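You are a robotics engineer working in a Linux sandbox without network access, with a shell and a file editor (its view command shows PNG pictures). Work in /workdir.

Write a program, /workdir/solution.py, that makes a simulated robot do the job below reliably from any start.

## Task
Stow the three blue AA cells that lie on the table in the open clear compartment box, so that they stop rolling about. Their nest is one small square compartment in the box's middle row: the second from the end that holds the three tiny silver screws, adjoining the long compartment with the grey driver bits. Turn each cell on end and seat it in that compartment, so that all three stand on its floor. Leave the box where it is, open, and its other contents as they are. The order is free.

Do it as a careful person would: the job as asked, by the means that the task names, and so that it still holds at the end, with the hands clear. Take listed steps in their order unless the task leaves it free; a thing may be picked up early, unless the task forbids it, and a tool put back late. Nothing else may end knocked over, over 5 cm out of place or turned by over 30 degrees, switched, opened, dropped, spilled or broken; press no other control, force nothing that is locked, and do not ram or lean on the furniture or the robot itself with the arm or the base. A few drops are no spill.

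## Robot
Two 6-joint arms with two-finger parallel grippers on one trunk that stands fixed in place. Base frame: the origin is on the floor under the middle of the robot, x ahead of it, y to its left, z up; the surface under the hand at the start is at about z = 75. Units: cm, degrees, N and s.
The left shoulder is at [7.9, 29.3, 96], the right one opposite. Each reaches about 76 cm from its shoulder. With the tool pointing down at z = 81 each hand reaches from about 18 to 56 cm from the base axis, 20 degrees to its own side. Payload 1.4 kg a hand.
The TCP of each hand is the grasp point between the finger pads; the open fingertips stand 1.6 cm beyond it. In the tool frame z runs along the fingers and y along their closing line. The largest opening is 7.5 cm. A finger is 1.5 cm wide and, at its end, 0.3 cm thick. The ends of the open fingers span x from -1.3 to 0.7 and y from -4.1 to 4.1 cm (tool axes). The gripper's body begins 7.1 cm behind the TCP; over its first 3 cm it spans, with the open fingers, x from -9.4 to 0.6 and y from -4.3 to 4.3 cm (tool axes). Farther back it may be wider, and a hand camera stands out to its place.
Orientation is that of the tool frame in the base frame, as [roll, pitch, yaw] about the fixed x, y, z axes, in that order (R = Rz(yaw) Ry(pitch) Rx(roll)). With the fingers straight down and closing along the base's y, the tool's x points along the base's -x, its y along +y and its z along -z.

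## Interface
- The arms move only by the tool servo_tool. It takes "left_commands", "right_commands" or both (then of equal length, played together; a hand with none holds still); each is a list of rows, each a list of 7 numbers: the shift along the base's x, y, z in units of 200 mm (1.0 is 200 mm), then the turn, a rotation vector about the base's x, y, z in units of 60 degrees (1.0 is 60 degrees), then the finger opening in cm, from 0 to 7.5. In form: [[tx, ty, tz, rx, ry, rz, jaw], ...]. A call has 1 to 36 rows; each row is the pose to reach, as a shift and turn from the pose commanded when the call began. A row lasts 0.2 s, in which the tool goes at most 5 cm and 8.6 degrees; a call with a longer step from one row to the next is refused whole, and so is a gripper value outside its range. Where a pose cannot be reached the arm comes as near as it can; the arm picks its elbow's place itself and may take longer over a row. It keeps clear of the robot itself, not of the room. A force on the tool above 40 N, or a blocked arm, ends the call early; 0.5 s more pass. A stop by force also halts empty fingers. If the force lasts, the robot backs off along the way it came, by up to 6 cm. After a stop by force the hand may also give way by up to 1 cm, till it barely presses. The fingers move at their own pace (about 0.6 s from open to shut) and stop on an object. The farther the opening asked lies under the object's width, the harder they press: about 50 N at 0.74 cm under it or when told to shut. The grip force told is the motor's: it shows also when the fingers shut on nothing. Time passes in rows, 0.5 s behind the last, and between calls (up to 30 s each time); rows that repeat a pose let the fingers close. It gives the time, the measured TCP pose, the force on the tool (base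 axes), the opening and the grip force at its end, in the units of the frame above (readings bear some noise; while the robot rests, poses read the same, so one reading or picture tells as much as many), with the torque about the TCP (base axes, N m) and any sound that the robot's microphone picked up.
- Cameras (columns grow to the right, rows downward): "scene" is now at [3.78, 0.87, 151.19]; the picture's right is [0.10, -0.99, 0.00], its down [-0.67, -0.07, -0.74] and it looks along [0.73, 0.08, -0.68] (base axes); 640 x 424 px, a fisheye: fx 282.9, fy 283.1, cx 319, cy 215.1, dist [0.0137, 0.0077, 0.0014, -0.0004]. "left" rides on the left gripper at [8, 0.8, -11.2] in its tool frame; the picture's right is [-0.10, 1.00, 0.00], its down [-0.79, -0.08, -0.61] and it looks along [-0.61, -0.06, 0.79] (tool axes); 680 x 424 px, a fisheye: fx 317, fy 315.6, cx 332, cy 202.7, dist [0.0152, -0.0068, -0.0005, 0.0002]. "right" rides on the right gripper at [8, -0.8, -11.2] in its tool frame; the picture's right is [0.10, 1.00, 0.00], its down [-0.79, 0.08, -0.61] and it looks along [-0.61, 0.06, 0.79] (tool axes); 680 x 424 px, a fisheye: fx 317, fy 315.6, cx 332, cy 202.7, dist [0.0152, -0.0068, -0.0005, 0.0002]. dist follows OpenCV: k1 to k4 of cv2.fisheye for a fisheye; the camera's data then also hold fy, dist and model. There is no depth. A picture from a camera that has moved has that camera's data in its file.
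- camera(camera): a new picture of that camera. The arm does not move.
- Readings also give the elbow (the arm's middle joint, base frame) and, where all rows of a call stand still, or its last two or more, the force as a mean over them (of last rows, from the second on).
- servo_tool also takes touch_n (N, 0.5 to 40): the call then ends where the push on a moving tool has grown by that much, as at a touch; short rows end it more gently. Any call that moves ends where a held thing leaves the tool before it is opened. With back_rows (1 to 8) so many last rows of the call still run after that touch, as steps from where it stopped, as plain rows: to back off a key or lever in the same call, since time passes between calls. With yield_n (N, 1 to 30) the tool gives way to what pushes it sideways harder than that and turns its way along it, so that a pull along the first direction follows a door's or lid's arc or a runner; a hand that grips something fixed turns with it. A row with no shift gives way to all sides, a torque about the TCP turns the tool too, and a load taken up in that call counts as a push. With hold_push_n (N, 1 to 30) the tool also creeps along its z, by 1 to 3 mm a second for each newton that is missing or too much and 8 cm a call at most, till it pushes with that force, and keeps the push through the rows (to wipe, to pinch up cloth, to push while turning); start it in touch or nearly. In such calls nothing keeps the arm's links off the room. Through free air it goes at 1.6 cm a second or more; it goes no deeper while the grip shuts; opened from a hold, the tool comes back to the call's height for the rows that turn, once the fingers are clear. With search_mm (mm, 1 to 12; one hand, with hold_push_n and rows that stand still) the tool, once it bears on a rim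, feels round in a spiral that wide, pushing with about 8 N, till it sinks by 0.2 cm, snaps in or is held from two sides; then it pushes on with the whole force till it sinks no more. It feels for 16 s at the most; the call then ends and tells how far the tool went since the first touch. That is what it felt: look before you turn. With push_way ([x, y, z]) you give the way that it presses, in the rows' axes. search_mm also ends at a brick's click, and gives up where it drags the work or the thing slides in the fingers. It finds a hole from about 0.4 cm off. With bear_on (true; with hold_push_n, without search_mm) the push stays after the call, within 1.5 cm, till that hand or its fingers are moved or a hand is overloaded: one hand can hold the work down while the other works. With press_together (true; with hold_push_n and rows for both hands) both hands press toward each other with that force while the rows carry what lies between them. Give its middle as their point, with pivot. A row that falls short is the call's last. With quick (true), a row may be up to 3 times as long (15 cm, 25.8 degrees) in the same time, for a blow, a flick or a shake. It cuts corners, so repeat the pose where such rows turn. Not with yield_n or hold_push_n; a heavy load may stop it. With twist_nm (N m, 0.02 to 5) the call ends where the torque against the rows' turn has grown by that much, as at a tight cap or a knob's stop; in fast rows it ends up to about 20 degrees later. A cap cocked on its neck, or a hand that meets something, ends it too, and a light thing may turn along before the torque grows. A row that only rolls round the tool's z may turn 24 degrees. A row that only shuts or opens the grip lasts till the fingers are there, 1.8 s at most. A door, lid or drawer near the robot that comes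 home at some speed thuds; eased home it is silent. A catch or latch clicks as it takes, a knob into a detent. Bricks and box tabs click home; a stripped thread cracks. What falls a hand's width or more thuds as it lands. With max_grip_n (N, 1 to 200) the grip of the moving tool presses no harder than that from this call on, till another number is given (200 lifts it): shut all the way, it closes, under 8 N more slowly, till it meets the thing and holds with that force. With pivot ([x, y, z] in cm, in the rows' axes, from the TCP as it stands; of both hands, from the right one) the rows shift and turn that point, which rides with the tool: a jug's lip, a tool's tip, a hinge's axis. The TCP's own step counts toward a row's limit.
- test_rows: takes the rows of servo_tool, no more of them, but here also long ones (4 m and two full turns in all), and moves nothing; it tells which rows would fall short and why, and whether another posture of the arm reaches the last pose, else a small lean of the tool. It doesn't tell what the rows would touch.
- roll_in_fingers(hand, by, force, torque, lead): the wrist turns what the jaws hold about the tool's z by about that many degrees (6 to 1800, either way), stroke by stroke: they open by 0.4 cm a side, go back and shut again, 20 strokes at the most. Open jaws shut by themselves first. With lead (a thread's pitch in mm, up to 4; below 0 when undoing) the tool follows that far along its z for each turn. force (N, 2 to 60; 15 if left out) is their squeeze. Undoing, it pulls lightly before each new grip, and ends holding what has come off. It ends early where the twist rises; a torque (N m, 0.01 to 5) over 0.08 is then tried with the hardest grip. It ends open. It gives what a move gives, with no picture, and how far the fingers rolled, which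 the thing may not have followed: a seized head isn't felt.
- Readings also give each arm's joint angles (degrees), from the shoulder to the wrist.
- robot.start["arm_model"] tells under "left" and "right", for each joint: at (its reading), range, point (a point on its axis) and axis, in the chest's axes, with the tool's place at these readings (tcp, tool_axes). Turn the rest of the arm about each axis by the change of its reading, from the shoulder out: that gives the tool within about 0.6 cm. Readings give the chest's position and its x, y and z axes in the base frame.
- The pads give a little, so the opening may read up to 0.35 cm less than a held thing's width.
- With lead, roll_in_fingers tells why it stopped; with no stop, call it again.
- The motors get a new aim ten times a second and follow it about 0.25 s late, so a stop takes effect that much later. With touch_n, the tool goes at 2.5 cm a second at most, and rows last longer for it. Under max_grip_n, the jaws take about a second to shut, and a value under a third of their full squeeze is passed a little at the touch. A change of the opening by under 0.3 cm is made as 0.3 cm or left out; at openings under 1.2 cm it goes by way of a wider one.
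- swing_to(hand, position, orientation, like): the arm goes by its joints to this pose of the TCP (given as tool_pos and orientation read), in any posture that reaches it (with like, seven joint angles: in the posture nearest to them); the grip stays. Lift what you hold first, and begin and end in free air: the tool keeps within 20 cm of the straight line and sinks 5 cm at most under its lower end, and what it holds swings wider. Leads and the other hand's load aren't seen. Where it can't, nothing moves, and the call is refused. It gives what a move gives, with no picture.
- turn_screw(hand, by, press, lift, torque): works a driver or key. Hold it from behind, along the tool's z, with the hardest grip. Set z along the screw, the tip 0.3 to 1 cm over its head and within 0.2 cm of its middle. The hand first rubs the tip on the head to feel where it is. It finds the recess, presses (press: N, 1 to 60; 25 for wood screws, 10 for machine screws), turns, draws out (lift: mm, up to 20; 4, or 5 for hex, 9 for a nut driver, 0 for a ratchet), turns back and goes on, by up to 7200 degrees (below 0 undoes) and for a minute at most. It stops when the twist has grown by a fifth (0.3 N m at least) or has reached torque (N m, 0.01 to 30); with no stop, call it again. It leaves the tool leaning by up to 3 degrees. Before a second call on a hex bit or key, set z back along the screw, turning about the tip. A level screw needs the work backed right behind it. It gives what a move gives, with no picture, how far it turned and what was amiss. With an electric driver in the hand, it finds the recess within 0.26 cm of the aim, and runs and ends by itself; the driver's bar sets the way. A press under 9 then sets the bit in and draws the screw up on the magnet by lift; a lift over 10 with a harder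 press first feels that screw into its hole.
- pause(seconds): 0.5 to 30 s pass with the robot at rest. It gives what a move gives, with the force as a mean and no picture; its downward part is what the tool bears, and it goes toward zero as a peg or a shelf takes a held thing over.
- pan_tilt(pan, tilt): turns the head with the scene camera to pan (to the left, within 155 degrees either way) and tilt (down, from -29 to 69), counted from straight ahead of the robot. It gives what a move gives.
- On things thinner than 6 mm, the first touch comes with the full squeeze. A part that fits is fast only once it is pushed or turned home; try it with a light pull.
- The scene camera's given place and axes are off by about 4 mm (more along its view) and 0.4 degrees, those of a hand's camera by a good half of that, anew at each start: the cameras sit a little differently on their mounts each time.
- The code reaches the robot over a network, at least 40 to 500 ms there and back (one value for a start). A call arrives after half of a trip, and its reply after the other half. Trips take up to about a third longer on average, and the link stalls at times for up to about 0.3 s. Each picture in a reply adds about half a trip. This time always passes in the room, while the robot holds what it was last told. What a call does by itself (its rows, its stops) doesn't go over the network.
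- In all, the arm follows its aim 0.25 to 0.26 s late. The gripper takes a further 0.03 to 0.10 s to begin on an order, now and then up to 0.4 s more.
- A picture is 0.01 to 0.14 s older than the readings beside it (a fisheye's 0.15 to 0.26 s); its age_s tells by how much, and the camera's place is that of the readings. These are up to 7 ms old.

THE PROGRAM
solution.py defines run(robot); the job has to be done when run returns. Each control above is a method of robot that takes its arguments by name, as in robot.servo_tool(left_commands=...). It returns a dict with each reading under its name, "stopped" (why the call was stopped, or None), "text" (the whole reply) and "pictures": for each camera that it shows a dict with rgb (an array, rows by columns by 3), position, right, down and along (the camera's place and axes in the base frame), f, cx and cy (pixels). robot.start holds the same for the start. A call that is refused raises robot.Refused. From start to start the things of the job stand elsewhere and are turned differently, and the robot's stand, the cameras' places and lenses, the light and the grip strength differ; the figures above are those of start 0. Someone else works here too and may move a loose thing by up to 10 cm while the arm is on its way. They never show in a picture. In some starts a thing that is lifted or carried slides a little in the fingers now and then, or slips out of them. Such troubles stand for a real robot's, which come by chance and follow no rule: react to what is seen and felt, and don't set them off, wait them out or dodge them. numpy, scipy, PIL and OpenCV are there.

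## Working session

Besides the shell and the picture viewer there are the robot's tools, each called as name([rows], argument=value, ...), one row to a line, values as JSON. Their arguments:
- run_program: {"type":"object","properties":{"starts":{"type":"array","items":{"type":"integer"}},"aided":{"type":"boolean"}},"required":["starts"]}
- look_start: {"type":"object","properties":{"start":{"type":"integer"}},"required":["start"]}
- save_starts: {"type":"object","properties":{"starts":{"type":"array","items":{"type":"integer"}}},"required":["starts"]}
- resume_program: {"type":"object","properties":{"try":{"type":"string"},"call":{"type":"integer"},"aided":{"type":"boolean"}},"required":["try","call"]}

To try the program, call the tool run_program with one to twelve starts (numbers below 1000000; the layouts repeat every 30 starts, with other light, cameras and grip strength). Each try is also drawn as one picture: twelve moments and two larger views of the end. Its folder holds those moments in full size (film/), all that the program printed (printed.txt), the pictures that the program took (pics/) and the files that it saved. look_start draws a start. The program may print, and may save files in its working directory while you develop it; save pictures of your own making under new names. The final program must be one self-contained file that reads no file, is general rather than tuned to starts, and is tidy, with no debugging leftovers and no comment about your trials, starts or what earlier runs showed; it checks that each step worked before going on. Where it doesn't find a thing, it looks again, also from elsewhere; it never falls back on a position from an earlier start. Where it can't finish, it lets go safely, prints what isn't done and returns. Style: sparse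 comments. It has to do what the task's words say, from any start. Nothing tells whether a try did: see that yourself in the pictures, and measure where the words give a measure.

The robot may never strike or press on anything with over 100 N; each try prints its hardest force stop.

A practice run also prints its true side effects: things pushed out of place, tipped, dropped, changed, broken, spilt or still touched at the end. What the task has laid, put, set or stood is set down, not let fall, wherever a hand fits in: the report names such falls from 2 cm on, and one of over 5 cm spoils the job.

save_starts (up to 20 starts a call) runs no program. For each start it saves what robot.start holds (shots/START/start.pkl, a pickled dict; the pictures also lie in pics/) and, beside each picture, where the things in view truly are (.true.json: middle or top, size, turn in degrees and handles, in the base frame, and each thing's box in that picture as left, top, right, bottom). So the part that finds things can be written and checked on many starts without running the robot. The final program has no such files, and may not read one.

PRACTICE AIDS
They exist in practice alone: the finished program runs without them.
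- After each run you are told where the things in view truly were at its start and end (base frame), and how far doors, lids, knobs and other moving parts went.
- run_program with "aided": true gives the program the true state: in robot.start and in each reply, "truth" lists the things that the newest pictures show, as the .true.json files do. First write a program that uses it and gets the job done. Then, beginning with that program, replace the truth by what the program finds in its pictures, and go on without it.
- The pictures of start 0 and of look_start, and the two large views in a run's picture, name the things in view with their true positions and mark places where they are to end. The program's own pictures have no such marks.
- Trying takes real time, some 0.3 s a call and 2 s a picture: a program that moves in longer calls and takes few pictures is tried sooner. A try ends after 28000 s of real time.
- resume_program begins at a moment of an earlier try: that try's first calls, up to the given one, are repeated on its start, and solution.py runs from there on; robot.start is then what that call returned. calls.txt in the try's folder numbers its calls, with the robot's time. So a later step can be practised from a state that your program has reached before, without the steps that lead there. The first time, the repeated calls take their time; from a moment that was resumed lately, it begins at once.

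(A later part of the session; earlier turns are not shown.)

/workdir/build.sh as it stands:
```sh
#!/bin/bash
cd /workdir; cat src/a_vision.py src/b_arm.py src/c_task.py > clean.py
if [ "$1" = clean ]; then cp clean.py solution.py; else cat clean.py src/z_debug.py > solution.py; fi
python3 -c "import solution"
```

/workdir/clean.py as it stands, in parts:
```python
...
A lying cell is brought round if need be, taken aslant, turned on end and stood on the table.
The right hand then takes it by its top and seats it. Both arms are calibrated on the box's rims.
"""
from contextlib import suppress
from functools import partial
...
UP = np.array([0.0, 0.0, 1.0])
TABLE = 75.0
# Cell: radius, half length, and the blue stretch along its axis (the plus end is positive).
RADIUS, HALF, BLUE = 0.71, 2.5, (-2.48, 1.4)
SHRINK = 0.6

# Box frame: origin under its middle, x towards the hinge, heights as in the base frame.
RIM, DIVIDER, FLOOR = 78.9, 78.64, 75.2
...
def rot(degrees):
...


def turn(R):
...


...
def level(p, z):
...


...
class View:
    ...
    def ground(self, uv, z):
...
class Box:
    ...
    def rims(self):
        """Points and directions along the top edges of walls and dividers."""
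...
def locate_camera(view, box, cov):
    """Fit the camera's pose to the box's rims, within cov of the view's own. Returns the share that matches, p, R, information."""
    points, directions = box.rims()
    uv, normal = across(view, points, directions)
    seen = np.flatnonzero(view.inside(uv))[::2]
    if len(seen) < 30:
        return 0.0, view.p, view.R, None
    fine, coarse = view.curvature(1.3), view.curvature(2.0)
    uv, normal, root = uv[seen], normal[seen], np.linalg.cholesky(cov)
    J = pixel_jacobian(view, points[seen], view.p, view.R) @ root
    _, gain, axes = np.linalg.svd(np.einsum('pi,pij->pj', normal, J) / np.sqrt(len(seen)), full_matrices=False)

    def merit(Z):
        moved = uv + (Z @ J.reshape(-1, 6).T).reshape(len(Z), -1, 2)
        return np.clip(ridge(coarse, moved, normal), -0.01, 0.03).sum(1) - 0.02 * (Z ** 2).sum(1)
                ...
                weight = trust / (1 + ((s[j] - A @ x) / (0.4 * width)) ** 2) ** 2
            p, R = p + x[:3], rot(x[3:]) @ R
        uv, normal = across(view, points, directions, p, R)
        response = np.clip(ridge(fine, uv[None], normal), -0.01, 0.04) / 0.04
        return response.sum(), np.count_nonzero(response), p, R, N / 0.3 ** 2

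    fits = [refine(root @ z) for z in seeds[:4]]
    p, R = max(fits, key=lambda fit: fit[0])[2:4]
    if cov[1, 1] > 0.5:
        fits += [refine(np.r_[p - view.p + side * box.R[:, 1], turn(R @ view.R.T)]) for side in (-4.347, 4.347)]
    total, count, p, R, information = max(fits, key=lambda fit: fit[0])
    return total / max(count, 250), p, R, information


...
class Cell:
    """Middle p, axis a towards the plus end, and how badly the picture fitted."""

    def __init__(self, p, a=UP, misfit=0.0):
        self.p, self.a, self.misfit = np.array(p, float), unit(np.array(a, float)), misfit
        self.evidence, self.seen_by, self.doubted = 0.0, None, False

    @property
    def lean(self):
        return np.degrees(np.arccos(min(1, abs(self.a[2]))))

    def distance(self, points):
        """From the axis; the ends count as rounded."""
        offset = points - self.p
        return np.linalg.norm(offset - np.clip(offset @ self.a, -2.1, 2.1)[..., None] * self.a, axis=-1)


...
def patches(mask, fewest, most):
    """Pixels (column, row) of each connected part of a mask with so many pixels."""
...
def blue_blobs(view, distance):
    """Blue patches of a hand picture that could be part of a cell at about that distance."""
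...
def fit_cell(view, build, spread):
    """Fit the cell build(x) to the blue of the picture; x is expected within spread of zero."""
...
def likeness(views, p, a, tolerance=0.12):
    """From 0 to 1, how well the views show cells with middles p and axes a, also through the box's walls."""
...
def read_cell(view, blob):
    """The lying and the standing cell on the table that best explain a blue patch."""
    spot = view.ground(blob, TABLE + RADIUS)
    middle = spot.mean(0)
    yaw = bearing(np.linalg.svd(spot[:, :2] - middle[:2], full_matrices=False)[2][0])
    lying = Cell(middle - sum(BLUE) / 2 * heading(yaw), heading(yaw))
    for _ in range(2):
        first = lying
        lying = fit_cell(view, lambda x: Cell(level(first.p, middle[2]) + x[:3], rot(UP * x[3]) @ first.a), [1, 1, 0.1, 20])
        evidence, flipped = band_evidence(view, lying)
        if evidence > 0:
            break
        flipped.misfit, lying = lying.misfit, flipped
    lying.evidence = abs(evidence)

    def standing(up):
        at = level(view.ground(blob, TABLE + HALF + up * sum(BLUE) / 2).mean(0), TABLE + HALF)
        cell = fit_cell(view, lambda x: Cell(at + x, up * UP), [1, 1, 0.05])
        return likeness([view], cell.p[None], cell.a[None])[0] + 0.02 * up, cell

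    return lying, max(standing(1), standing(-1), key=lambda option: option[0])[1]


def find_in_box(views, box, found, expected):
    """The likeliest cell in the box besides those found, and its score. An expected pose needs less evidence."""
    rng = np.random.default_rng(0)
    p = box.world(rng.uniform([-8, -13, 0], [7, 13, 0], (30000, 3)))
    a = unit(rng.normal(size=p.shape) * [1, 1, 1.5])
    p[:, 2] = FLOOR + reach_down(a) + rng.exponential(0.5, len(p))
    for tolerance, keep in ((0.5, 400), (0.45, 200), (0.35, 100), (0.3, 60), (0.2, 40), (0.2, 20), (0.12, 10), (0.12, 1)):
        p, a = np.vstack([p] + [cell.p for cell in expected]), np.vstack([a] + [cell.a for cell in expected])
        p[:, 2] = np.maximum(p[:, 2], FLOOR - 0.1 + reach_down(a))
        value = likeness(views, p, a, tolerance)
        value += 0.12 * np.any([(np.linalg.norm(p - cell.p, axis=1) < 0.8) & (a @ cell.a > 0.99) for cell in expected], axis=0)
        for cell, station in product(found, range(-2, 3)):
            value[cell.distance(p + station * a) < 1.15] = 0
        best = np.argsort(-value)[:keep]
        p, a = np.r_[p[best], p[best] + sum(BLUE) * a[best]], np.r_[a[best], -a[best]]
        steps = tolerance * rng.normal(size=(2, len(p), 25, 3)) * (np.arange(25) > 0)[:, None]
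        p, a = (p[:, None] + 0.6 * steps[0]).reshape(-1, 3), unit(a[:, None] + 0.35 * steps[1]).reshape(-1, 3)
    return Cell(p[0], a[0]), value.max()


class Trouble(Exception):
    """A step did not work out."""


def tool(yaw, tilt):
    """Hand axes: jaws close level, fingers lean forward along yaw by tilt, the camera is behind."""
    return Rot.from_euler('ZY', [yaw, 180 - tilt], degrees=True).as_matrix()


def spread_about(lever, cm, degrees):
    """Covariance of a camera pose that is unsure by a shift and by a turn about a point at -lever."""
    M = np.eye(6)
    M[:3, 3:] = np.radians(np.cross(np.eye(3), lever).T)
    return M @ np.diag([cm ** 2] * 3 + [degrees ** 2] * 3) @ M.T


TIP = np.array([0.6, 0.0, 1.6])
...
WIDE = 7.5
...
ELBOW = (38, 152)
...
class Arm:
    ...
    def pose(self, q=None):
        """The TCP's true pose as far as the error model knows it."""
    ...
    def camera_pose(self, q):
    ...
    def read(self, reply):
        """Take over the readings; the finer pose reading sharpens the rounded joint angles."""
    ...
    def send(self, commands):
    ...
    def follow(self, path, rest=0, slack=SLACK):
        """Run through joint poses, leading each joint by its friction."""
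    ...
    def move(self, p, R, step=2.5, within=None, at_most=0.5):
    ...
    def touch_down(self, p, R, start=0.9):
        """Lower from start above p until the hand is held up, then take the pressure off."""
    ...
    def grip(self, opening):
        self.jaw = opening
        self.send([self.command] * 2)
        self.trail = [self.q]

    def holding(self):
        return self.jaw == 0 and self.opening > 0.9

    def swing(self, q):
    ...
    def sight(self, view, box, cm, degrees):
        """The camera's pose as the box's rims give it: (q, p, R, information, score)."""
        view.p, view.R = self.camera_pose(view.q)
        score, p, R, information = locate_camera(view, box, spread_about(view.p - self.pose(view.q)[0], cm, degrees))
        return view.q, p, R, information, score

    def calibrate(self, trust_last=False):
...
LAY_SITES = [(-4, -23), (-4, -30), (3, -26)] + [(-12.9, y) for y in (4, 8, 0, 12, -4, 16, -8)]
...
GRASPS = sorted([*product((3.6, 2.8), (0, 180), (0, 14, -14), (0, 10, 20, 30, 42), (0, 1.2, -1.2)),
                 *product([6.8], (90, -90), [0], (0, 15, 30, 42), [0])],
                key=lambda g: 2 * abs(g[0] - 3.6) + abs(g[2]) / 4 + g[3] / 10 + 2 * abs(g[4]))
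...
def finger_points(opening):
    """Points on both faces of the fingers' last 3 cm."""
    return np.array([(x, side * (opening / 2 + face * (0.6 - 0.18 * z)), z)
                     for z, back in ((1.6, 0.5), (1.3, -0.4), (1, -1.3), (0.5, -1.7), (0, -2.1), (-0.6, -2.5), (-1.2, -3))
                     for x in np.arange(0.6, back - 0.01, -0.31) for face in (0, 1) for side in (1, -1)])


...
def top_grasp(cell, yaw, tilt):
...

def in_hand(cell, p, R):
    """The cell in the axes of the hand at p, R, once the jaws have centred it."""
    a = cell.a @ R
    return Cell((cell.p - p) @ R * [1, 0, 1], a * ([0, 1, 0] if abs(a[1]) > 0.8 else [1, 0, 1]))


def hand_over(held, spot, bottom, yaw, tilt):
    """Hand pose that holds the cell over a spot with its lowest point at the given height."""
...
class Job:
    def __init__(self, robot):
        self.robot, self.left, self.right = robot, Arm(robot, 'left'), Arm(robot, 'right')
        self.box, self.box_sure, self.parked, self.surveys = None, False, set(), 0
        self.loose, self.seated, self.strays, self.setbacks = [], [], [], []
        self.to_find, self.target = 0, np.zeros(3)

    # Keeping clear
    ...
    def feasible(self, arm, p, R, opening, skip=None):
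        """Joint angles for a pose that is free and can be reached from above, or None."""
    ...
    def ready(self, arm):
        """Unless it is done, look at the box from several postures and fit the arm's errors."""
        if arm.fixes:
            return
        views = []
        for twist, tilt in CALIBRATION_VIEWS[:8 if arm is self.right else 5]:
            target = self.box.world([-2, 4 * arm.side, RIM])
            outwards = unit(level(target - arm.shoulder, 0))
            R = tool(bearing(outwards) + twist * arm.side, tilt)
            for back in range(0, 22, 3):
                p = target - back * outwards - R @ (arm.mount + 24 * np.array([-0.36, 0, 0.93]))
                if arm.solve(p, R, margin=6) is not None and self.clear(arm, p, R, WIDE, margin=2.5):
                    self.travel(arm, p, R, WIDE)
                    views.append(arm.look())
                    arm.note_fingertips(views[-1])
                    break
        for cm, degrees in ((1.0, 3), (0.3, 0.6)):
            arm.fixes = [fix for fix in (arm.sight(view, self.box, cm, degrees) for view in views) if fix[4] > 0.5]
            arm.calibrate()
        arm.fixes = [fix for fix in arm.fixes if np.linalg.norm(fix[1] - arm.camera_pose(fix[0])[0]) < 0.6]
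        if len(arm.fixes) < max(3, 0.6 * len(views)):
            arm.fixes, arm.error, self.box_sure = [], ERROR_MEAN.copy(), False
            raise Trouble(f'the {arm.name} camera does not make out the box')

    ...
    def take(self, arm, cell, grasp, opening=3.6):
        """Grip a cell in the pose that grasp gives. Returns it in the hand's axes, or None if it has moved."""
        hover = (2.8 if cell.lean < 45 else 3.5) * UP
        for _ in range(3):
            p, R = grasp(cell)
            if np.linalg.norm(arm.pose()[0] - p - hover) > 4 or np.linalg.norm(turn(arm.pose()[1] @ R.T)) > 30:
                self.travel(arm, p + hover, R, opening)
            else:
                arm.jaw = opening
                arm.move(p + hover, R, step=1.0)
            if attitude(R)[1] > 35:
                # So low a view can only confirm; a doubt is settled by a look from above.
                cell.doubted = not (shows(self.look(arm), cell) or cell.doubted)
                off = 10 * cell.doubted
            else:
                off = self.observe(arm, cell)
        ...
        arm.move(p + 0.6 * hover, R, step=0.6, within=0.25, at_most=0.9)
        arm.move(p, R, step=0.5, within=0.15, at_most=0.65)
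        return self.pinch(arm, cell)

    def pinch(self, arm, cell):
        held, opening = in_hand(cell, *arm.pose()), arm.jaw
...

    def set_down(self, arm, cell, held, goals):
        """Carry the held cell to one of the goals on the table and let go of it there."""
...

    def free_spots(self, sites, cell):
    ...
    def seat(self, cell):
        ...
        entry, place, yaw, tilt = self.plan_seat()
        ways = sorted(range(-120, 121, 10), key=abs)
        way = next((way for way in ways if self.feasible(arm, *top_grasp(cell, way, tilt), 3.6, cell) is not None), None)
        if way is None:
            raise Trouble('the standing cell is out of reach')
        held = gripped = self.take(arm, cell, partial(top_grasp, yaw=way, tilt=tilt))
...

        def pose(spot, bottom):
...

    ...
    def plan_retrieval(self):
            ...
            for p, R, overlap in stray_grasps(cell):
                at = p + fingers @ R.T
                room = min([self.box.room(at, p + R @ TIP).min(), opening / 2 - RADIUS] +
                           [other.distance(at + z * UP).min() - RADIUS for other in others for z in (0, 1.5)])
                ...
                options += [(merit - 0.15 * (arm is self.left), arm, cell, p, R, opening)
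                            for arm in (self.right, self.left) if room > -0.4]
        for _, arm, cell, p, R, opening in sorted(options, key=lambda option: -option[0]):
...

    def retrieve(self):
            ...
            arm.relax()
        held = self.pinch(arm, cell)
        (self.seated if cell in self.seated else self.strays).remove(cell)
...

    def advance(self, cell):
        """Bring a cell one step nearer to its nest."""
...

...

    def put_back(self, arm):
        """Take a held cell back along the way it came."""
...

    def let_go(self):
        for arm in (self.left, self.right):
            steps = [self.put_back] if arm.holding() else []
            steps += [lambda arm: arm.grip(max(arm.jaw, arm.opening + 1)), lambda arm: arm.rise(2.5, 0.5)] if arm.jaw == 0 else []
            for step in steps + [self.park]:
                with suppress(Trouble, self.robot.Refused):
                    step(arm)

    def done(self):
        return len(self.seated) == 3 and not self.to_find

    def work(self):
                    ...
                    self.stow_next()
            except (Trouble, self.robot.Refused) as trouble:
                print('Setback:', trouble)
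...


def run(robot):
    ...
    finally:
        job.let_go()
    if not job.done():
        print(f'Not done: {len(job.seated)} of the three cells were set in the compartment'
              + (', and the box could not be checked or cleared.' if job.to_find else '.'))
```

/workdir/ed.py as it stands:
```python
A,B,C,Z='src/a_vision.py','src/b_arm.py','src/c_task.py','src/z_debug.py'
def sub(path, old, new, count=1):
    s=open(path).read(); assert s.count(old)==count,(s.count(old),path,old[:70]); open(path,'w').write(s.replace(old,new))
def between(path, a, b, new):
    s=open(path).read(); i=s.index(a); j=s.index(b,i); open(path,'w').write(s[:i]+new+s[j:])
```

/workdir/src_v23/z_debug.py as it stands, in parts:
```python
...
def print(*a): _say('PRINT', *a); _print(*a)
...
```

resume_program(try="024_start136", call=126, aided=true)

```text
start 136: the program ran to its end; ended at 245 s after 10 calls; force stops 0; side effects: none; picture: runs/025_start136/film.png
truly, at the start (base frame, cm): aa battery middle [43.2, 8.3, 75.7], turned -112.0 degrees; spare compartment top [47.9, -16.6, 75.2], turned 90.0 degrees; aa battery middle [52.6, -42.8, 75.7], turned 43.0 degrees; aa battery middle [42.8, 15.6, 75.7], turned -134.0 degrees; rudder middle [63.4, 50.7, 90.6], turned to 0.0 degrees (shut 0.0, open 25.0); bit holder middle [40.9, -15.1, 75.6], turned 88.0 degrees; flat driver bit middle [42.1, -17.4, 75.5], turned -90.0 degrees; cross driver bit middle [42.1, -16.4, 75.5], turned -92.0 degrees; elevator middle [64.1, 50.9, 84.2], turned to -0.0 degrees (shut 0.0, open 25.0); black screw middle [42.4, -10.7, 75.5], turned 83.0 degrees; steel bolt middle [40.8, -9.3, 75.4], turned 96.0 degrees; steel bolt middle [40.5, -8.9, 75.4], turned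 -83.0 degrees; steel bolt middle [40.7, -7.8, 75.4], turned 94.0 degrees; steel bolt middle [40.8, -6.3, 75.4], turned 89.0 degrees; compartment box middle [46.8, -10.0, 76.9], turned 90.0 degrees; nylon wing screw middle [40.5, -4.9, 75.5], turned 90.0 degrees
truly, at the end (base frame, cm): aa battery middle [34.2, -5.8, 75.7], turned 30.0 degrees; spare compartment top [48.0, -16.6, 75.2], turned 90.0 degrees; aa battery middle [47.0, -17.4, 77.7], turned 170.0 degrees; aa battery middle [42.8, 15.6, 75.7], turned -134.0 degrees; nylon wing screw middle [40.5, -4.9, 75.5], turned 90.0 degrees; steel bolt middle [40.8, -6.3, 75.4], turned 89.0 degrees; steel bolt middle [40.7, -7.8, 75.4], turned 94.0 degrees; nylon wing screw middle [40.5, -3.1, 75.5], turned 90.0 degrees; nylon wing screw middle [40.7, -4.0, 75.5], turned -90.0 degrees; steel bolt middle [40.5, -8.9, 75.4], turned -83.0 degrees; brass bolt middle [41.1, -7.2, 75.4], turned -88.0 degrees; steel bolt middle [40.8, -9.3, 75.4], turned 96.0 degrees; nylon wing screw middle [40.7, -2.2, 75.5], turned -90.0 degrees; black screw middle [40.0, -12.2, 75.5], turned 44.0 degrees; black screw middle [42.5, -10.7, 75.5], turned 83.0 degrees; hex nut middle [41.2, 0.3, 75.4], turned 153.0 degrees
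truly, parts that move: rudder turns from 0 (shut) to 25 (open) degrees: 0 at the start, 0 to 0 on the way, 0 at the end; elevator turns from 0 (shut) to 25 (open) degrees: -0 at the start, -0 to -0 on the way, -0 at the end; servo tester knob turns from -120 (shut) to 120 (open) degrees: -120 at the start, -120 to -120 on the way, -120 at the end; compartment box lid turns from 0 (shut) to 181 (open) degrees: 181 at the start, 181 to 181 on the way, 181 at the end
[33.29, -6.34, 78.57] [1.7, -0.9, -5.6] [0.06, -0.06, 0.07] [43.7, 18.7, 0.0, 143.7, -23.6, 98.3, 9.0] None
[33.35, -6.34, 78.64] [1.1, 0.3, -2.2] [0.05, -0.02, 0.0] [43.6, 18.6, 0.0, 143.7, -23.6, 98.4, 9.0] None
[33.57, -6.19, 78.78] [-1.2, -0.8, 0.6] [-0.02, 0.06, 0.0] [43.6, 18.7, 0.0, 143.7, -24.4, 98.4, 9.0] None
[33.66, -6.07, 78.44] [0.2, 0.4, 2.9] [0.01, 0.07, -0.02] [43.6, 19.7, 0.0, 143.7, -25.6, 98.4, 9.0] None
[33.66, -6.02, 78.0] [-0.8, -2.6, 3.9] [-0.07, 0.07, 0.07] [43.7, 20.7, 0.0, 143.7, -26.5, 98.4, 9.1] None
[33.69, -6.0, 77.61] [0.3, 0.4, 2.0] [-0.03, 0.07, -0.02] [43.7, 21.9, 0.0, 143.7, -27.7, 98.4, 9.1] None
[33.79, -5.94, 77.13] [-1.3, -0.4, 3.5] [-0.03, 0.02, -0.02] [43.6, 23.2, 0.0, 143.8, -29.4, 98.4, 9.1] None
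[33.77, -5.96, 76.64] [-0.1, 0.0, 2.3] [-0.03, 0.05, 0.01] [43.6, 24.4, 0.0, 143.8, -30.5, 98.5, 9.1] None
[33.79, -5.97, 76.18] [-0.1, -0.5, 3.3] [-0.02, 0.04, 0.0] [43.6, 25.5, 0.0, 143.8, -31.6, 98.5, 9.1] None
```

```bash
cd /workdir && cat > solution.py <<'E'
import numpy as np
def run(robot):
    print(robot.start['text'][:900])
    print([t for t in robot.camera(camera='right').get('truth', []) if isinstance(t, dict) and 'batt' in t.get('name','')])
E
```

```text
(no output)
```

resume_program(try="024_start136", call=127)

```text
start 136: the program ran to its end; ended at 238 s after 1 calls; force stops 1, the hardest at 40 N; side effects: none; picture: runs/026_start136/film.png
truly, at the start (base frame, cm): aa battery middle [43.2, 8.3, 75.7], turned -112.0 degrees; spare compartment top [47.9, -16.6, 75.2], turned 90.0 degrees; aa battery middle [52.6, -42.8, 75.7], turned 43.0 degrees; aa battery middle [42.8, 15.6, 75.7], turned -134.0 degrees; rudder middle [63.4, 50.7, 90.6], turned to 0.0 degrees (shut 0.0, open 25.0); bit holder middle [40.9, -15.1, 75.6], turned 88.0 degrees; flat driver bit middle [42.1, -17.4, 75.5], turned -90.0 degrees; cross driver bit middle [42.1, -16.4, 75.5], turned -92.0 degrees; elevator middle [64.1, 50.9, 84.2], turned to -0.0 degrees (shut 0.0, open 25.0); black screw middle [42.4, -10.7, 75.5], turned 83.0 degrees; steel bolt middle [40.8, -9.3, 75.4], turned 96.0 degrees; steel bolt middle [40.5, -8.9, 75.4], turned -83.0 degrees; steel bolt middle [40.7, -7.8, 75.4], turned 94.0 degrees; steel bolt middle [40.8, -6.3, 75.4], turned 89.0 degrees; compartment box middle [46.8, -10.0, 76.9], turned 90.0 degrees; nylon wing screw middle [40.5, -4.9, 75.5], turned 90.0 degrees
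truly, at the end (base frame, cm): aa battery middle [34.2, -5.8, 75.7], turned 30.0 degrees; spare compartment top [48.0, -16.6, 75.2], turned 90.0 degrees; aa battery middle [47.0, -17.4, 77.7], turned 170.0 degrees; aa battery middle [42.8, 15.6, 75.7], turned -134.0 degrees; nylon wing screw middle [40.5, -4.9, 75.5], turned 90.0 degrees; steel bolt middle [40.7, -7.8, 75.4], turned 94.0 degrees; nylon wing screw middle [40.5, -3.1, 75.5], turned 90.0 degrees; steel bolt middle [40.5, -8.9, 75.4], turned -83.0 degrees; steel bolt middle [40.8, -9.3, 75.4], turned 96.0 degrees; brass bolt middle [41.1, -7.2, 75.4], turned -88.0 degrees; nylon wing screw middle [40.7, -4.0, 75.5], turned -90.0 degrees; black screw middle [40.0, -12.2, 75.5], turned 44.0 degrees; nylon wing screw middle [40.7, -2.2, 75.5], turned -90.0 degrees; black screw middle [42.5, -10.7, 75.5], turned 83.0 degrees; bit holder middle [40.9, -15.1, 75.6], turned 88.0 degrees; cross driver bit middle [42.1, -16.4, 75.5], turned -92.0 degrees
truly, parts that move: rudder turns from 0 (shut) to 25 (open) degrees: 0 at the start, 0 to 0 on the way, 0 at the end; elevator turns from 0 (shut) to 25 (open) degrees: -0 at the start, -0 to -0 on the way, -0 at the end
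time_s: 237.5
left_tool_pos: [27.22, 42.91, 97.36]
left_orientation: [178.4, 4.8, -177.4]
left_wrist_force: [0.0, -0.1, -0.3]
left_wrist_torque: [0.01, 0.0, 0.02]
left_opening: 7.51
left_finger_force: 0.0
left_joint angles: [-27.5, -1.3, 0.0, 106.7, 69.5, 89.5, -24.8]
left_elbow: [7.29, 30.7, 122.4]
right_tool_pos: [33.16, -6.55, 76.24]
right_orientation: [-179.2, 41.3, -148.2]
right_wrist_force: [-0.2, -1.0, 0.3]
right_wrist_torque: [0.06, -0.01, 0.01]
right_opening: 3.6
right_finger_force: 0.1
right_joint angles: [43.7, 24.2, 0.0, 144.3, -29.1, 98.7, 9.0]
right_elbow: [15.3, -21.09, 120.09]
right joints allow a turn about the tool's z of: [110.0, -130.0]
chest position: [0.01, 0.01, 95.99]
chest axes: [[1.0, 0.0, 0.0001], [0.0, 1.0, 0.0], [-0.0001, 0.0, 1.0]]
head pan, tilt: [0.0, 51.9]
stops so far: 1, the hardest at 40 N
stopped in row 5 (right hand): the force on the tool passed its
[]
```

```bash
cd /workdir && cat > solution.py <<'E'
import numpy as np
def run(robot):
    def show(tag, r): print(tag, r['right_tool_pos'], r['right_orientation'], r['right_wrist_force'], (r.get('stopped') or '')[:60])
    def go(dz, n, dx=0):
        return robot.servo_tool(right_commands=[[dx*(i+1)/n/20,0.6*dx*(i+1)/n/20,dz*(i+1)/n/20,0,0,0,3.6] for i in range(n)])
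    show('a', go(-2.4, 12, -0.3))
    for i in range(7):
        r = go(-0.2, 2); show('slow', r)
        if r['stopped']: return
    show('up', go(3.0, 6))
    for depth in (2.2, 2.4, 2.6, 2.8):
        r = go(-depth, 5); show('fast %.1f' % depth, r)
        if r['stopped']: return
        go(depth, 5)
E
```

```text
(no output)
```

resume_program(try="024_start136", call=126)

```text
start 136: the program ran to its end; ended at 262 s after 17 calls; force stops 0; side effects: none; picture: runs/027_start136/film.png
truly, at the start (base frame, cm): aa battery middle [43.2, 8.3, 75.7], turned -112.0 degrees; spare compartment top [47.9, -16.6, 75.2], turned 90.0 degrees; aa battery middle [52.6, -42.8, 75.7], turned 43.0 degrees; aa battery middle [42.8, 15.6, 75.7], turned -134.0 degrees; rudder middle [63.4, 50.7, 90.6], turned to 0.0 degrees (shut 0.0, open 25.0); bit holder middle [40.9, -15.1, 75.6], turned 88.0 degrees; flat driver bit middle [42.1, -17.4, 75.5], turned -90.0 degrees; cross driver bit middle [42.1, -16.4, 75.5], turned -92.0 degrees; elevator middle [64.1, 50.9, 84.2], turned to -0.0 degrees (shut 0.0, open 25.0); black screw middle [42.4, -10.7, 75.5], turned 83.0 degrees; steel bolt middle [40.8, -9.3, 75.4], turned 96.0 degrees; steel bolt middle [40.5, -8.9, 75.4], turned -83.0 degrees; steel bolt middle [40.7, -7.8, 75.4], turned 94.0 degrees; steel bolt middle [40.8, -6.3, 75.4], turned 89.0 degrees; compartment box middle [46.8, -10.0, 76.9], turned 90.0 degrees; nylon wing screw middle [40.5, -4.9, 75.5], turned 90.0 degrees
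truly, at the end (base frame, cm): aa battery middle [34.2, -5.8, 75.7], turned 30.0 degrees; spare compartment top [48.0, -16.6, 75.2], turned 90.0 degrees; aa battery middle [47.0, -17.4, 77.7], turned 170.0 degrees; aa battery middle [42.8, 15.6, 75.7], turned -134.0 degrees; nylon wing screw middle [40.5, -4.9, 75.5], turned 90.0 degrees; steel bolt middle [40.8, -6.3, 75.4], turned 89.0 degrees; steel bolt middle [40.7, -7.8, 75.4], turned 94.0 degrees; nylon wing screw middle [40.5, -3.1, 75.5], turned 90.0 degrees; steel bolt middle [40.5, -8.9, 75.4], turned -83.0 degrees; steel bolt middle [40.8, -9.3, 75.4], turned 96.0 degrees; brass bolt middle [41.1, -7.2, 75.4], turned -88.0 degrees; nylon wing screw middle [40.7, -4.0, 75.5], turned -90.0 degrees; black screw middle [40.0, -12.2, 75.5], turned 44.0 degrees; nylon wing screw middle [40.7, -2.2, 75.5], turned -90.0 degrees; black screw middle [42.5, -10.7, 75.5], turned 83.0 degrees; hex nut middle [41.2, 0.3, 75.4], turned 153.0 degrees
truly, parts that move: rudder turns from 0 (shut) to 25 (open) degrees: 0 at the start, 0 to 0 on the way, 0 at the end; elevator turns from 0 (shut) to 25 (open) degrees: -0 at the start, -0 to -0 on the way, -0 at the end
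a [33.56, -6.02, 76.96] [-179.9, 43.1, -148.6] [1.3, -0.3, 2.8] 
slow [33.53, -6.13, 76.67] [-179.9, 43.0, -148.6] [1.7, 1.3, 0.6] 
slow [33.5, -6.15, 76.57] [-179.8, 43.0, -148.6] [-0.2, 0.0, 2.7] 
slow [33.5, -6.16, 76.4] [-179.8, 42.9, -148.6] [-0.6, -0.3, 2.0] 
slow [33.53, -6.12, 76.19] [-179.9, 43.0, -148.6] [-0.1, -0.9, 2.7] 
slow [33.54, -6.12, 76.18] [-179.9, 43.0, -148.6] [-1.8, -1.8, 6.5] 
slow [33.54, -6.12, 76.16] [-179.8, 43.1, -148.6] [-3.8, -3.7, 10.4] 
slow [33.52, -6.11, 76.14] [-179.8, 43.5, -148.6] [-5.7, -4.4, 12.3] 
up [33.17, -6.47, 77.79] [-179.5, 42.3, -148.3] [1.0, -0.2, -3.7] 
fast 2.2 [33.48, -6.19, 76.31] [-179.7, 42.9, -148.5] [0.3, -0.1, 2.1] 
fast 2.4 [33.48, -6.14, 76.18] [-179.7, 43.0, -148.5] [-1.3, 0.1, 4.1] 
fast 2.6 [33.59, -6.12, 76.14] [-179.8, 43.4, -148.7] [-2.0, -1.4, 6.8] 
fast 2.8 [33.52, -6.15, 76.16] [-179.8, 43.3, -148.6] [-2.1, -2.0, 7.7]
```

```bash
cd /workdir && awk 'length>120{print FILENAME":"FNR": "length": "$0}' src/[abc]*.py; python3 -m pyflakes clean.py 2>&1 | head; python3 - <<'E'
import ast,re,collections
s=open('/workdir/clean.py').read();t=ast.parse(s)
names=[n.name for n in ast.walk(t) if isinstance(n,(ast.FunctionDef,ast.ClassDef))]
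for n in t.body:
    if isinstance(n,ast.Assign):
        names+=[x.id for x in ast.walk(n.targets[0]) if isinstance(x,ast.Name)]
    if isinstance(n,(ast.Import,ast.ImportFrom)): names+=[a.asname or a.name for a in n.names]
names+=[x.attr for x in ast.walk(t) if isinstance(x,ast.Attribute) and isinstance(x.ctx,ast.Store)]
for n in sorted(set(names)):
    c=len(re.findall(r'\b'+n+r'\b',s))
    if c<2: print('unused',n,c)
for f in ast.walk(t):
    if isinstance(f,ast.FunctionDef):
        st={x.id for x in ast.walk(f) if isinstance(x,ast.Name) and isinstance(x.ctx,ast.Store)}|{a.arg for a in f.args.args}
        ld={x.id for x in ast.walk(f) if isinstance(x,ast.Name) and isinstance(x.ctx,ast.Load)}
        if st-ld-{'_'}: print(f.name,st-ld-{'_'})
E
```

```text
src/a_vision.py:162: 123:     shade += 0.25 * ((abs(x - 6.3) < 1.1) & (y > -12.5) & (y < 7.6)) + 0.13 * ((abs(x + 7.4) < 1.1) & (abs(y - 2.3) < 9.6))
src/a_vision.py:196: 131:     """Fit the camera's pose to the box's rims, within cov of the view's own. Returns the share that matches, p, R, information."""
src/a_vision.py:298: 123:     return [uv for uv in patches(mask, 10, 170) if tint.T[tuple(uv.T)].max() > 0.135 and shade.T[tuple(uv.T)].min() < 0.55]
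src/a_vision.py:421: 124:         lying = fit_cell(view, lambda x: Cell(level(first.p, middle[2]) + x[:3], rot(UP * x[3]) @ first.a), [1, 1, 0.1, 20])
src/a_vision.py:442: 122:     for tolerance, keep in ((0.5, 400), (0.45, 200), (0.35, 100), (0.3, 60), (0.2, 40), (0.2, 20), (0.12, 10), (0.12, 1)):
src/a_vision.py:446: 127:         value += 0.12 * np.any([(np.linalg.norm(p - cell.p, axis=1) < 0.8) & (a @ cell.a > 0.99) for cell in expected], axis=0)
src/b_arm.py:89: 122:                 free = min((q - self.limits[:, 0]).min(), (self.limits[:, 1] - q).min(), q[2] - ELBOW[0], ELBOW[1] - q[2])
src/b_arm.py:102: 129:         q = q + np.linalg.lstsq(A, np.r_[(reply[self.name + '_tool_pos'] - p) * 7, turn(told @ R.T), np.zeros(6)], rcond=None)[0]
src/c_task.py:20: 127:     fingers = [(0.2, 0.15, 1.2, 0.4), (0.3, 0.25, 0, 0.4), (-1.2, 0.25, 0, 0.4), (0.4, 0.4, -1.2, 0.4), (-2.6, 0.4, -1.2, 0.4),
src/c_task.py:31: 122:                      for z, back in ((1.6, 0.5), (1.3, -0.4), (1, -1.3), (0.5, -1.7), (0, -2.1), (-0.6, -2.5), (-1.2, -3))
src/c_task.py:261: 136:         if fix[4] > (0.6 if on_box else 0.68) and np.linalg.norm(fix[1] - view.p) < 1.2 and np.linalg.norm(turn(fix[2] @ view.R.T)) < 2:
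src/c_task.py:274: 124:         spots = [(view.ground(blob, TABLE + 1).mean(0), blob) for blob in blue_blobs(view, np.linalg.norm(view.p - cell.p))]
src/c_task.py:404: 125:         places = list(product(self.free_spots(LAY_SITES, cell), sorted(range(-135, 225, 15), key=lambda yaw: abs(yaw - 45))))
src/c_task.py:408: 124:         for targets, (opening, twist, skew, tilt, station), arm in product((good, nearer), GRASPS, (self.right, self.left)):
src/c_task.py:428: 139:                 fingers = np.minimum(fingers, np.hypot(ahead - np.clip(ahead, -behind, 1.65), aside - np.clip(aside, 0.65, 1.45)) - RADIUS)
src/c_task.py:447: 121:         way = next((way for way in ways if self.feasible(arm, *top_grasp(cell, way, tilt), 3.6, cell) is not None), None)
src/c_task.py:512: 123:         """Arm, cell, hand pose and opening for taking a stray out of the box, or else a seated cell that is in its way."""
src/c_task.py:521: 131:                 merit = min(room, 0.5) + 0.5 * min(overlap, 1.2) - 0.05 * abs((p + R @ TIP)[2] - RIM) - 0.7 * (cell in self.seated)
src/c_task.py:587: 130:             steps += [lambda arm: arm.grip(max(arm.jaw, arm.opening + 1)), lambda arm: arm.rise(2.5, 0.5)] if arm.jaw == 0 else []
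python3.13: No module named pyflakes
unused run 1
pinch {'self'}
put_back {'self'}
```

```bash
cd /workdir && cat > /tmp/e.py <<'E'
from ed import *
sub(A, '''The right hand then takes it by its top and seats it. Both arms are calibrated on the box's rims.
"""
from contextlib''', '''The right hand then takes it by its top, seats it and looks whether all cells in the box stand.
Both arms are calibrated on the box's rims.
"""
from collections import namedtuple
from contextlib''')
sub(A, '''RADIUS, HALF, BLUE = 0.71, 2.5, (-2.48, 1.4)
SHRINK = 0.6
''', '''RADIUS, HALF, BLUE = 0.71, 2.5, (-2.48, 1.4)
# Pixels by which blur narrows a blue patch.
SHRINK = 0.6
''')
sub(A, '''    shade += 0.25 * ((abs(x - 6.3) < 1.1) & (y > -12.5) & (y < 7.6)) + 0.13 * ((abs(x + 7.4) < 1.1) & (abs(y - 2.3) < 9.6))
''', '''    shade += 0.25 * ((abs(x - 6.3) < 1.1) & (y > -12.5) & (y < 7.6))
    shade += 0.13 * ((abs(x + 7.4) < 1.1) & (abs(y - 2.3) < 9.6))
''')
sub(A, '''    """Fit the camera's pose to the box's rims, within cov of the view's own. Returns the share that matches, p, R, information."""
''', '''    """Fit the camera's pose to the box's rims, within cov of the view's own. Returns p, R, information and score."""
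''')
sub(A, "return 0.0, view.p, view.R, None", "return view.p, view.R, None, 0.0")
sub(A, "return total / max(count, 250), p, R, information", "return p, R, information, total / max(count, 250)")
sub(A, '''    if cov[1, 1] > 0.5:
''', '''    if cov[1, 1] > 0.5:
        # The grid repeats, so a loose fit may be one compartment off.
''')
sub(A, '''    return [uv for uv in patches(mask, 10, 170) if tint.T[tuple(uv.T)].max() > 0.135 and shade.T[tuple(uv.T)].min() < 0.55]
''', '''    return [uv for uv in patches(mask, 10, 170)
            if tint[uv[:, 1], uv[:, 0]].max() > 0.135 and shade[uv[:, 1], uv[:, 0]].min() < 0.55]
''')
sub(A, '''        first = lying
        lying = fit_cell(view, lambda x: Cell(level(first.p, middle[2]) + x[:3], rot(UP * x[3]) @ first.a), [1, 1, 0.1, 20])
''', '''        p, a = level(lying.p, middle[2]), lying.a
        lying = fit_cell(view, lambda x: Cell(p + x[:3], rot(UP * x[3]) @ a), [1, 1, 0.1, 20])
''')
sub(A, '''    for tolerance, keep in ((0.5, 400), (0.45, 200), (0.35, 100), (0.3, 60), (0.2, 40), (0.2, 20), (0.12, 10), (0.12, 1)):
''', '''    for tolerance, keep in zip((0.5, 0.45, 0.35, 0.3, 0.2, 0.2, 0.12, 0.12), (400, 200, 100, 60, 40, 20, 10, 1)):
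''')
sub(A, '''        value = likeness(views, p, a, tolerance)
        value += 0.12 * np.any([(np.linalg.norm(p - cell.p, axis=1) < 0.8) & (a @ cell.a > 0.99) for cell in expected], axis=0)
''', '''        as_expected = [(np.linalg.norm(p - cell.p, axis=1) < 0.8) & (a @ cell.a > 0.99) for cell in expected]
        value = likeness(views, p, a, tolerance) + 0.12 * np.any(as_expected, axis=0)
''')
sub(A, '''    """Middle p, axis a towards the plus end, and how badly the picture fitted."""
''', '''    """Middle p, axis a towards the plus end, and how badly a hand picture fitted (None before one was taken)."""
''')

sub(B, '''    """A step did not work out."""

''', '''    """A step did not work out."""


# Where the box's rims show a hand camera to be at joint angles q.
Fix = namedtuple('Fix', 'q p R information score')

''')
sub(B, '''                free = min((q - self.limits[:, 0]).min(), (self.limits[:, 1] - q).min(), q[2] - ELBOW[0], ELBOW[1] - q[2])
''', '''                free = min(*(q - self.limits[:, 0]), *(self.limits[:, 1] - q), q[2] - ELBOW[0], ELBOW[1] - q[2])
''')
sub(B, '''        q = q + np.linalg.lstsq(A, np.r_[(reply[self.name + '_tool_pos'] - p) * 7, turn(told @ R.T), np.zeros(6)], rcond=None)[0]
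''', '''        miss = np.r_[(reply[self.name + '_tool_pos'] - p) * 7, turn(told @ R.T), np.zeros(6)]
        q = q + np.linalg.lstsq(A, miss, rcond=None)[0]
''')
sub(B, '''        self.jaw = opening
        self.send([self.command] * 2)
        self.trail = [self.q]

    def holding(self):
        return self.jaw == 0 and self.opening > 0.9
''', '''        self.jaw = min(opening, WIDE)
        self.send([self.command] * 2)
        self.trail = [self.q]

    def holding(self):
        return self.jaw == 0 and self.opening > 0.9

    def pinch(self, cell):
        """Shut the jaws on a cell and return it in the hand's axes."""
        held, opening = in_hand(cell, *self.pose()), self.jaw
        self.grip(0)
        if abs(self.opening + 0.1 - 2 * (HALF if abs(held.a[1]) > 0.8 else RADIUS)) > 0.35:
            self.grip(opening)
            raise Trouble('the jaws missed the cell')
        return held

    def put_back(self):
        """Take a held cell back along the way it came, till it rests."""
        trail = self.trail[:np.argmin([np.abs(q - self.q).max() for q in self.trail]) + 1]
        p, R = self.pose(trail[0])
        self.follow([q for q in trail[::-1] if np.linalg.norm(self.pose(q)[0] - p) > 1.2] or [self.q])
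        self.touch_down(p, R)

    def release(self):
        self.grip(self.opening + 1)
''')
sub(B, '''        """The camera's pose as the box's rims give it: (q, p, R, information, score)."""
        view.p, view.R = self.camera_pose(view.q)
        score, p, R, information = locate_camera(view, box, spread_about(view.p - self.pose(view.q)[0], cm, degrees))
        return view.q, p, R, information, score
''', '''        """A fix on the box, with the hand's pose taken as unsure by so much."""
        view.p, view.R = self.camera_pose(view.q)
        return Fix(view.q, *locate_camera(view, box, spread_about(view.p - self.pose(view.q)[0], cm, degrees)))
''')
IN_HAND = '''def in_hand(cell, p, R):
    """The cell in the axes of the hand at p, R, once the jaws have centred it."""
    a = cell.a @ R
    return Cell((cell.p - p) @ R * [1, 0, 1], a * ([0, 1, 0] if abs(a[1]) > 0.8 else [1, 0, 1]))


'''
sub(C, IN_HAND, '')
sub(B, 'def spread_about(', IN_HAND + 'def spread_about(')

sub(C, '''    fingers = [(0.2, 0.15, 1.2, 0.4), (0.3, 0.25, 0, 0.4), (-1.2, 0.25, 0, 0.4), (0.4, 0.4, -1.2, 0.4), (-2.6, 0.4, -1.2, 0.4),
               (0.2, 0.7, -2.6, 0.5), (-3.8, 0.7, -2.6, 0.5), (0, 1, -4, 0.6), (-2.5, 1, -4, 0.6), (-5, 1, -4, 0.6)]
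''', '''    fingers = [(0.2, 0.15, 1.2, 0.4), (0.3, 0.25, 0, 0.4), (-1.2, 0.25, 0, 0.4), (0.4, 0.4, -1.2, 0.4),
               (-2.6, 0.4, -1.2, 0.4), (0.2, 0.7, -2.6, 0.5), (-3.8, 0.7, -2.6, 0.5),
               (0, 1, -4, 0.6), (-2.5, 1, -4, 0.6), (-5, 1, -4, 0.6)]
''')
sub(C, '''    return np.array([(x, side * (opening / 2 + face * (0.6 - 0.18 * z)), z)
                     for z, back in ((1.6, 0.5), (1.3, -0.4), (1, -1.3), (0.5, -1.7), (0, -2.1), (-0.6, -2.5), (-1.2, -3))
''', '''    outline = ((1.6, 0.5), (1.3, -0.4), (1, -1.3), (0.5, -1.7), (0, -2.1), (-0.6, -2.5), (-1.2, -3))
    return np.array([(x, side * (opening / 2 + face * (0.6 - 0.18 * z)), z) for z, back in outline
''')
sub(C, '''        self.loose, self.seated, self.strays, self.setbacks = [], [], [], []
        self.to_find, self.target = 0, np.zeros(3)
''', '''        self.loose, self.seated, self.strays = [], [], []
        # How many cells may be in the box and have yet to be seen standing in the nest.
        self.to_find = 0
        # Where the cell in work lay, and where those lay that gave trouble.
        self.target, self.setbacks = np.zeros(3), []
''')
sub(C, '''            arm.fixes = [fix for fix in (arm.sight(view, self.box, cm, degrees) for view in views) if fix[4] > 0.5]
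''', '''            arm.fixes = [fix for fix in (arm.sight(view, self.box, cm, degrees) for view in views) if fix.score > 0.5]
''')
sub(C, "np.linalg.norm(fix[1] - arm.camera_pose(fix[0])[0])", "np.linalg.norm(fix.p - arm.camera_pose(fix.q)[0])")
sub(C, '''        if fix[4] > (0.6 if on_box else 0.68) and np.linalg.norm(fix[1] - view.p) < 1.2 and np.linalg.norm(turn(fix[2] @ view.R.T)) < 2:
''', '''        plausible = np.linalg.norm(fix.p - view.p) < 1.2 and np.linalg.norm(turn(fix.R @ view.R.T)) < 2
        if plausible and fix.score > (0.6 if on_box else 0.68):
''')
sub(C, '''        spots = [(view.ground(blob, TABLE + 1).mean(0), blob) for blob in blue_blobs(view, np.linalg.norm(view.p - cell.p))]
''', '''        blobs = blue_blobs(view, np.linalg.norm(view.p - cell.p))
        spots = [(view.ground(blob, TABLE + 1).mean(0), blob) for blob in blobs]
''')
sub(C, '''        arm.move(p, R, step=0.5, within=0.15, at_most=0.65)
        return self.pinch(arm, cell)
''', '''        arm.move(p, R, step=0.25, within=0.15, at_most=0.65)
        return arm.pinch(cell)
''')
between(C, '    def pinch(self, arm, cell):', '    def set_down(', '')
sub(C, "held = self.pinch(arm, cell)", "held = arm.pinch(cell)")
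sub(C, '''        places = list(product(self.free_spots(LAY_SITES, cell), sorted(range(-135, 225, 15), key=lambda yaw: abs(yaw - 45))))
''', '''        yaws = sorted(range(-135, 225, 15), key=lambda yaw: abs(yaw - 45))
        places = list(product(self.free_spots(LAY_SITES, cell), yaws))
''')
sub(C, '''        for targets, (opening, twist, skew, tilt, station), arm in product((good, nearer), GRASPS, (self.right, self.left)):
''', '''        for targets, (opening, twist, skew, tilt, station), arm in product((good, nearer), GRASPS, self.arms):
''')
sub(C, '''Arm(robot, 'left'), Arm(robot, 'right')
''', '''Arm(robot, 'left'), Arm(robot, 'right')
        self.arms = self.right, self.left
''')
sub(C, '''                fingers = np.minimum(fingers, np.hypot(ahead - np.clip(ahead, -behind, 1.65), aside - np.clip(aside, 0.65, 1.45)) - RADIUS)
''', '''                gap = np.hypot(ahead - np.clip(ahead, -behind, 1.65), aside - np.clip(aside, 0.65, 1.45)) - RADIUS
                fingers = np.minimum(fingers, gap)
''')
sub(C, '''        ways = sorted(range(-120, 121, 10), key=abs)
        way = next((way for way in ways if self.feasible(arm, *top_grasp(cell, way, tilt), 3.6, cell) is not None), None)
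        if way is None:
            raise''', '''        for way in sorted(range(-120, 121, 10), key=abs):
            if self.feasible(arm, *top_grasp(cell, way, tilt), 3.6, cell) is not None:
                break
        else:
            raise''')
sub(C, '''"""Arm, cell, hand pose and opening for taking a stray out of the box, or else a seated cell that is in its way."""''',
       '''"""Arm, cell, hand pose and opening for taking out a stray, or else a seated cell that is in its way."""''')
sub(C, '''                at = p + fingers @ R.T
                room = min([self.box.room(at, p + R @ TIP).min(), opening / 2 - RADIUS] +''', '''                at, tip = p + fingers @ R.T, p + R @ TIP
                room = min([self.box.room(at, tip).min(), opening / 2 - RADIUS] +''')
sub(C, "0.05 * abs((p + R @ TIP)[2] - RIM)", "0.05 * abs(tip[2] - RIM)")
sub(C, "for arm in (self.right, self.left) if room > -0.4]", "for arm in self.arms if room > -0.4]")
between(C, '    def put_back(self, arm):', '    def done(self):', '''    def let_go(self):
        """Put down whatever is held and take both hands away."""
        for arm in (self.left, self.right):
            steps = [arm.put_back] if arm.holding() else []
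            if arm.jaw == 0:
                steps += [arm.release, partial(arm.rise, 2.5, 0.5)]
            for step in steps + [partial(self.park, arm)]:
                with suppress(Trouble, self.robot.Refused):
                    step()

''')
sub(C, '''    def advance(self, cell):''', '''    # Order of work

    def advance(self, cell):''')
sub(C, "except (Trouble, self.robot.Refused) as trouble:", "except (Trouble, ValueError, self.robot.Refused) as trouble:")
sub(C, '''        job.let_go()
    if not job.done():
        print(f'Not done: {len(job.seated)} of the three cells were set in the compartment'
              + (', and the box could not be checked or cleared.' if job.to_find else '.'))
''', '''        job.let_go()
        if not job.done():
            print(f'Not done: {len(job.seated)} of the three cells were set in the compartment'
                  + (', and the box could not be checked or cleared.' if job.to_find else '.'))
''')
E
python3 /tmp/e.py 2>&1 || PYTHONPATH=. python3 /tmp/e.py; ./build.sh; awk 'length>120{print FILENAME":"FNR": "length": "$0}' src/[abc]*.py; grep -n "locate_camera" src/*.py; cat t16.py | head -40
```

```text
src/c_task.py:517: 121:                 merit = min(room, 0.5) + 0.5 * min(overlap, 1.2) - 0.05 * abs(tip[2] - RIM) - 0.7 * (cell in self.seated)
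src/a_vision.py:199:def locate_camera(view, box, cov):
src/b_arm.py:294:        return Fix(view.q, *locate_camera(view, box, spread_about(view.p - self.pose(view.q)[0], cm, degrees)))
# offline planning test on all layouts
import pickle,time,sys
exec(open('clean.py').read())
from t12 import truth
np.set_printoptions(suppress=True,linewidth=200,precision=1)
class Rb: pass
for s in range(30):
    rb=Rb();rb.start=pickle.load(open(f'shots/{s}/start.pkl','rb'));B,T=truth(s);job=Job(rb);job.box=Box(*B,0)
    job.loose=sorted([Cell(t['centre'],-heading(t['yaw'])) for t in T],key=lambda cell: apart(cell.p, job.box.world([-12, -20, 0])))
    job.ready=lambda a:0;out=[];t=time.time()
    job.inspect=lambda c,a=None:setattr(c,'seen_by',job.right)
    job.take=lambda arm,c,g,h:(setattr(job,'q',arm.solve(*g(c))) or out.append('%s t%.0f%s'%(arm.name[0],attitude(g(c)[1])[1],'' if h>3 else 'n')),in_hand(c,*g(c)))[1]
    def sd(arm,c,held,goals):
        spot,yaw,tilt=job.plan_carry(arm,c,held,job.q,goals)[1]
        p,R=hand_over(held,spot,TABLE,yaw,tilt);c.p,c.a=p+R@held.p,R@held.a;out.append('>%s%.0f'%(job.box.local(spot)[:2].round().astype(int),yaw))
    job.set_down=sd
    while job.loose:
        c=job.loose[0]
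        try:
            for k in range(4):
                if c.lean<45: break
                job.advance(c)
            e,p,yaw,tilt=job.plan_seat();ok=job.feasible(job.right,*top_grasp(c,yaw,tilt),3.6,c) is not None
            out.append('seat %d/%d%s |'%(yaw,tilt,'' if ok else ' BAD'));job.seated.append(Cell(p))
        except Trouble as e: out.append('FAIL '+str(e)+' |')
        job.loose.pop(0)
    print(s,'%.0fs'%(time.time()-t),' '.join(out))
```

```bash
cd /workdir && python3 - <<'E'
from ed import *
sub(C, '''                merit = min(room, 0.5) + 0.5 * min(overlap, 1.2) - 0.05 * abs(tip[2] - RIM) - 0.7 * (cell in self.seated)
                options += [(merit - 0.15 * (arm is self.left), arm, cell, p, R, opening)
''', '''                merit = min(room, 0.5) + 0.5 * min(overlap, 1.2) - 0.05 * abs(tip[2] - RIM)
                options += [(merit - 0.7 * (cell in self.seated) - 0.15 * (arm is self.left), arm, cell, p, R, opening)
''')
E
./build.sh; awk 'length>120{print FILENAME":"FNR": "length": "$0}' src/[abc]*.py; python3 t16.py | grep -c -E "FAIL|BAD"; cat >> solution.py <<'E'
# blind head camera: cells must be found by the search
def blue_specks(view): return []
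E
python3 -c "import solution"
```

```text
0
```

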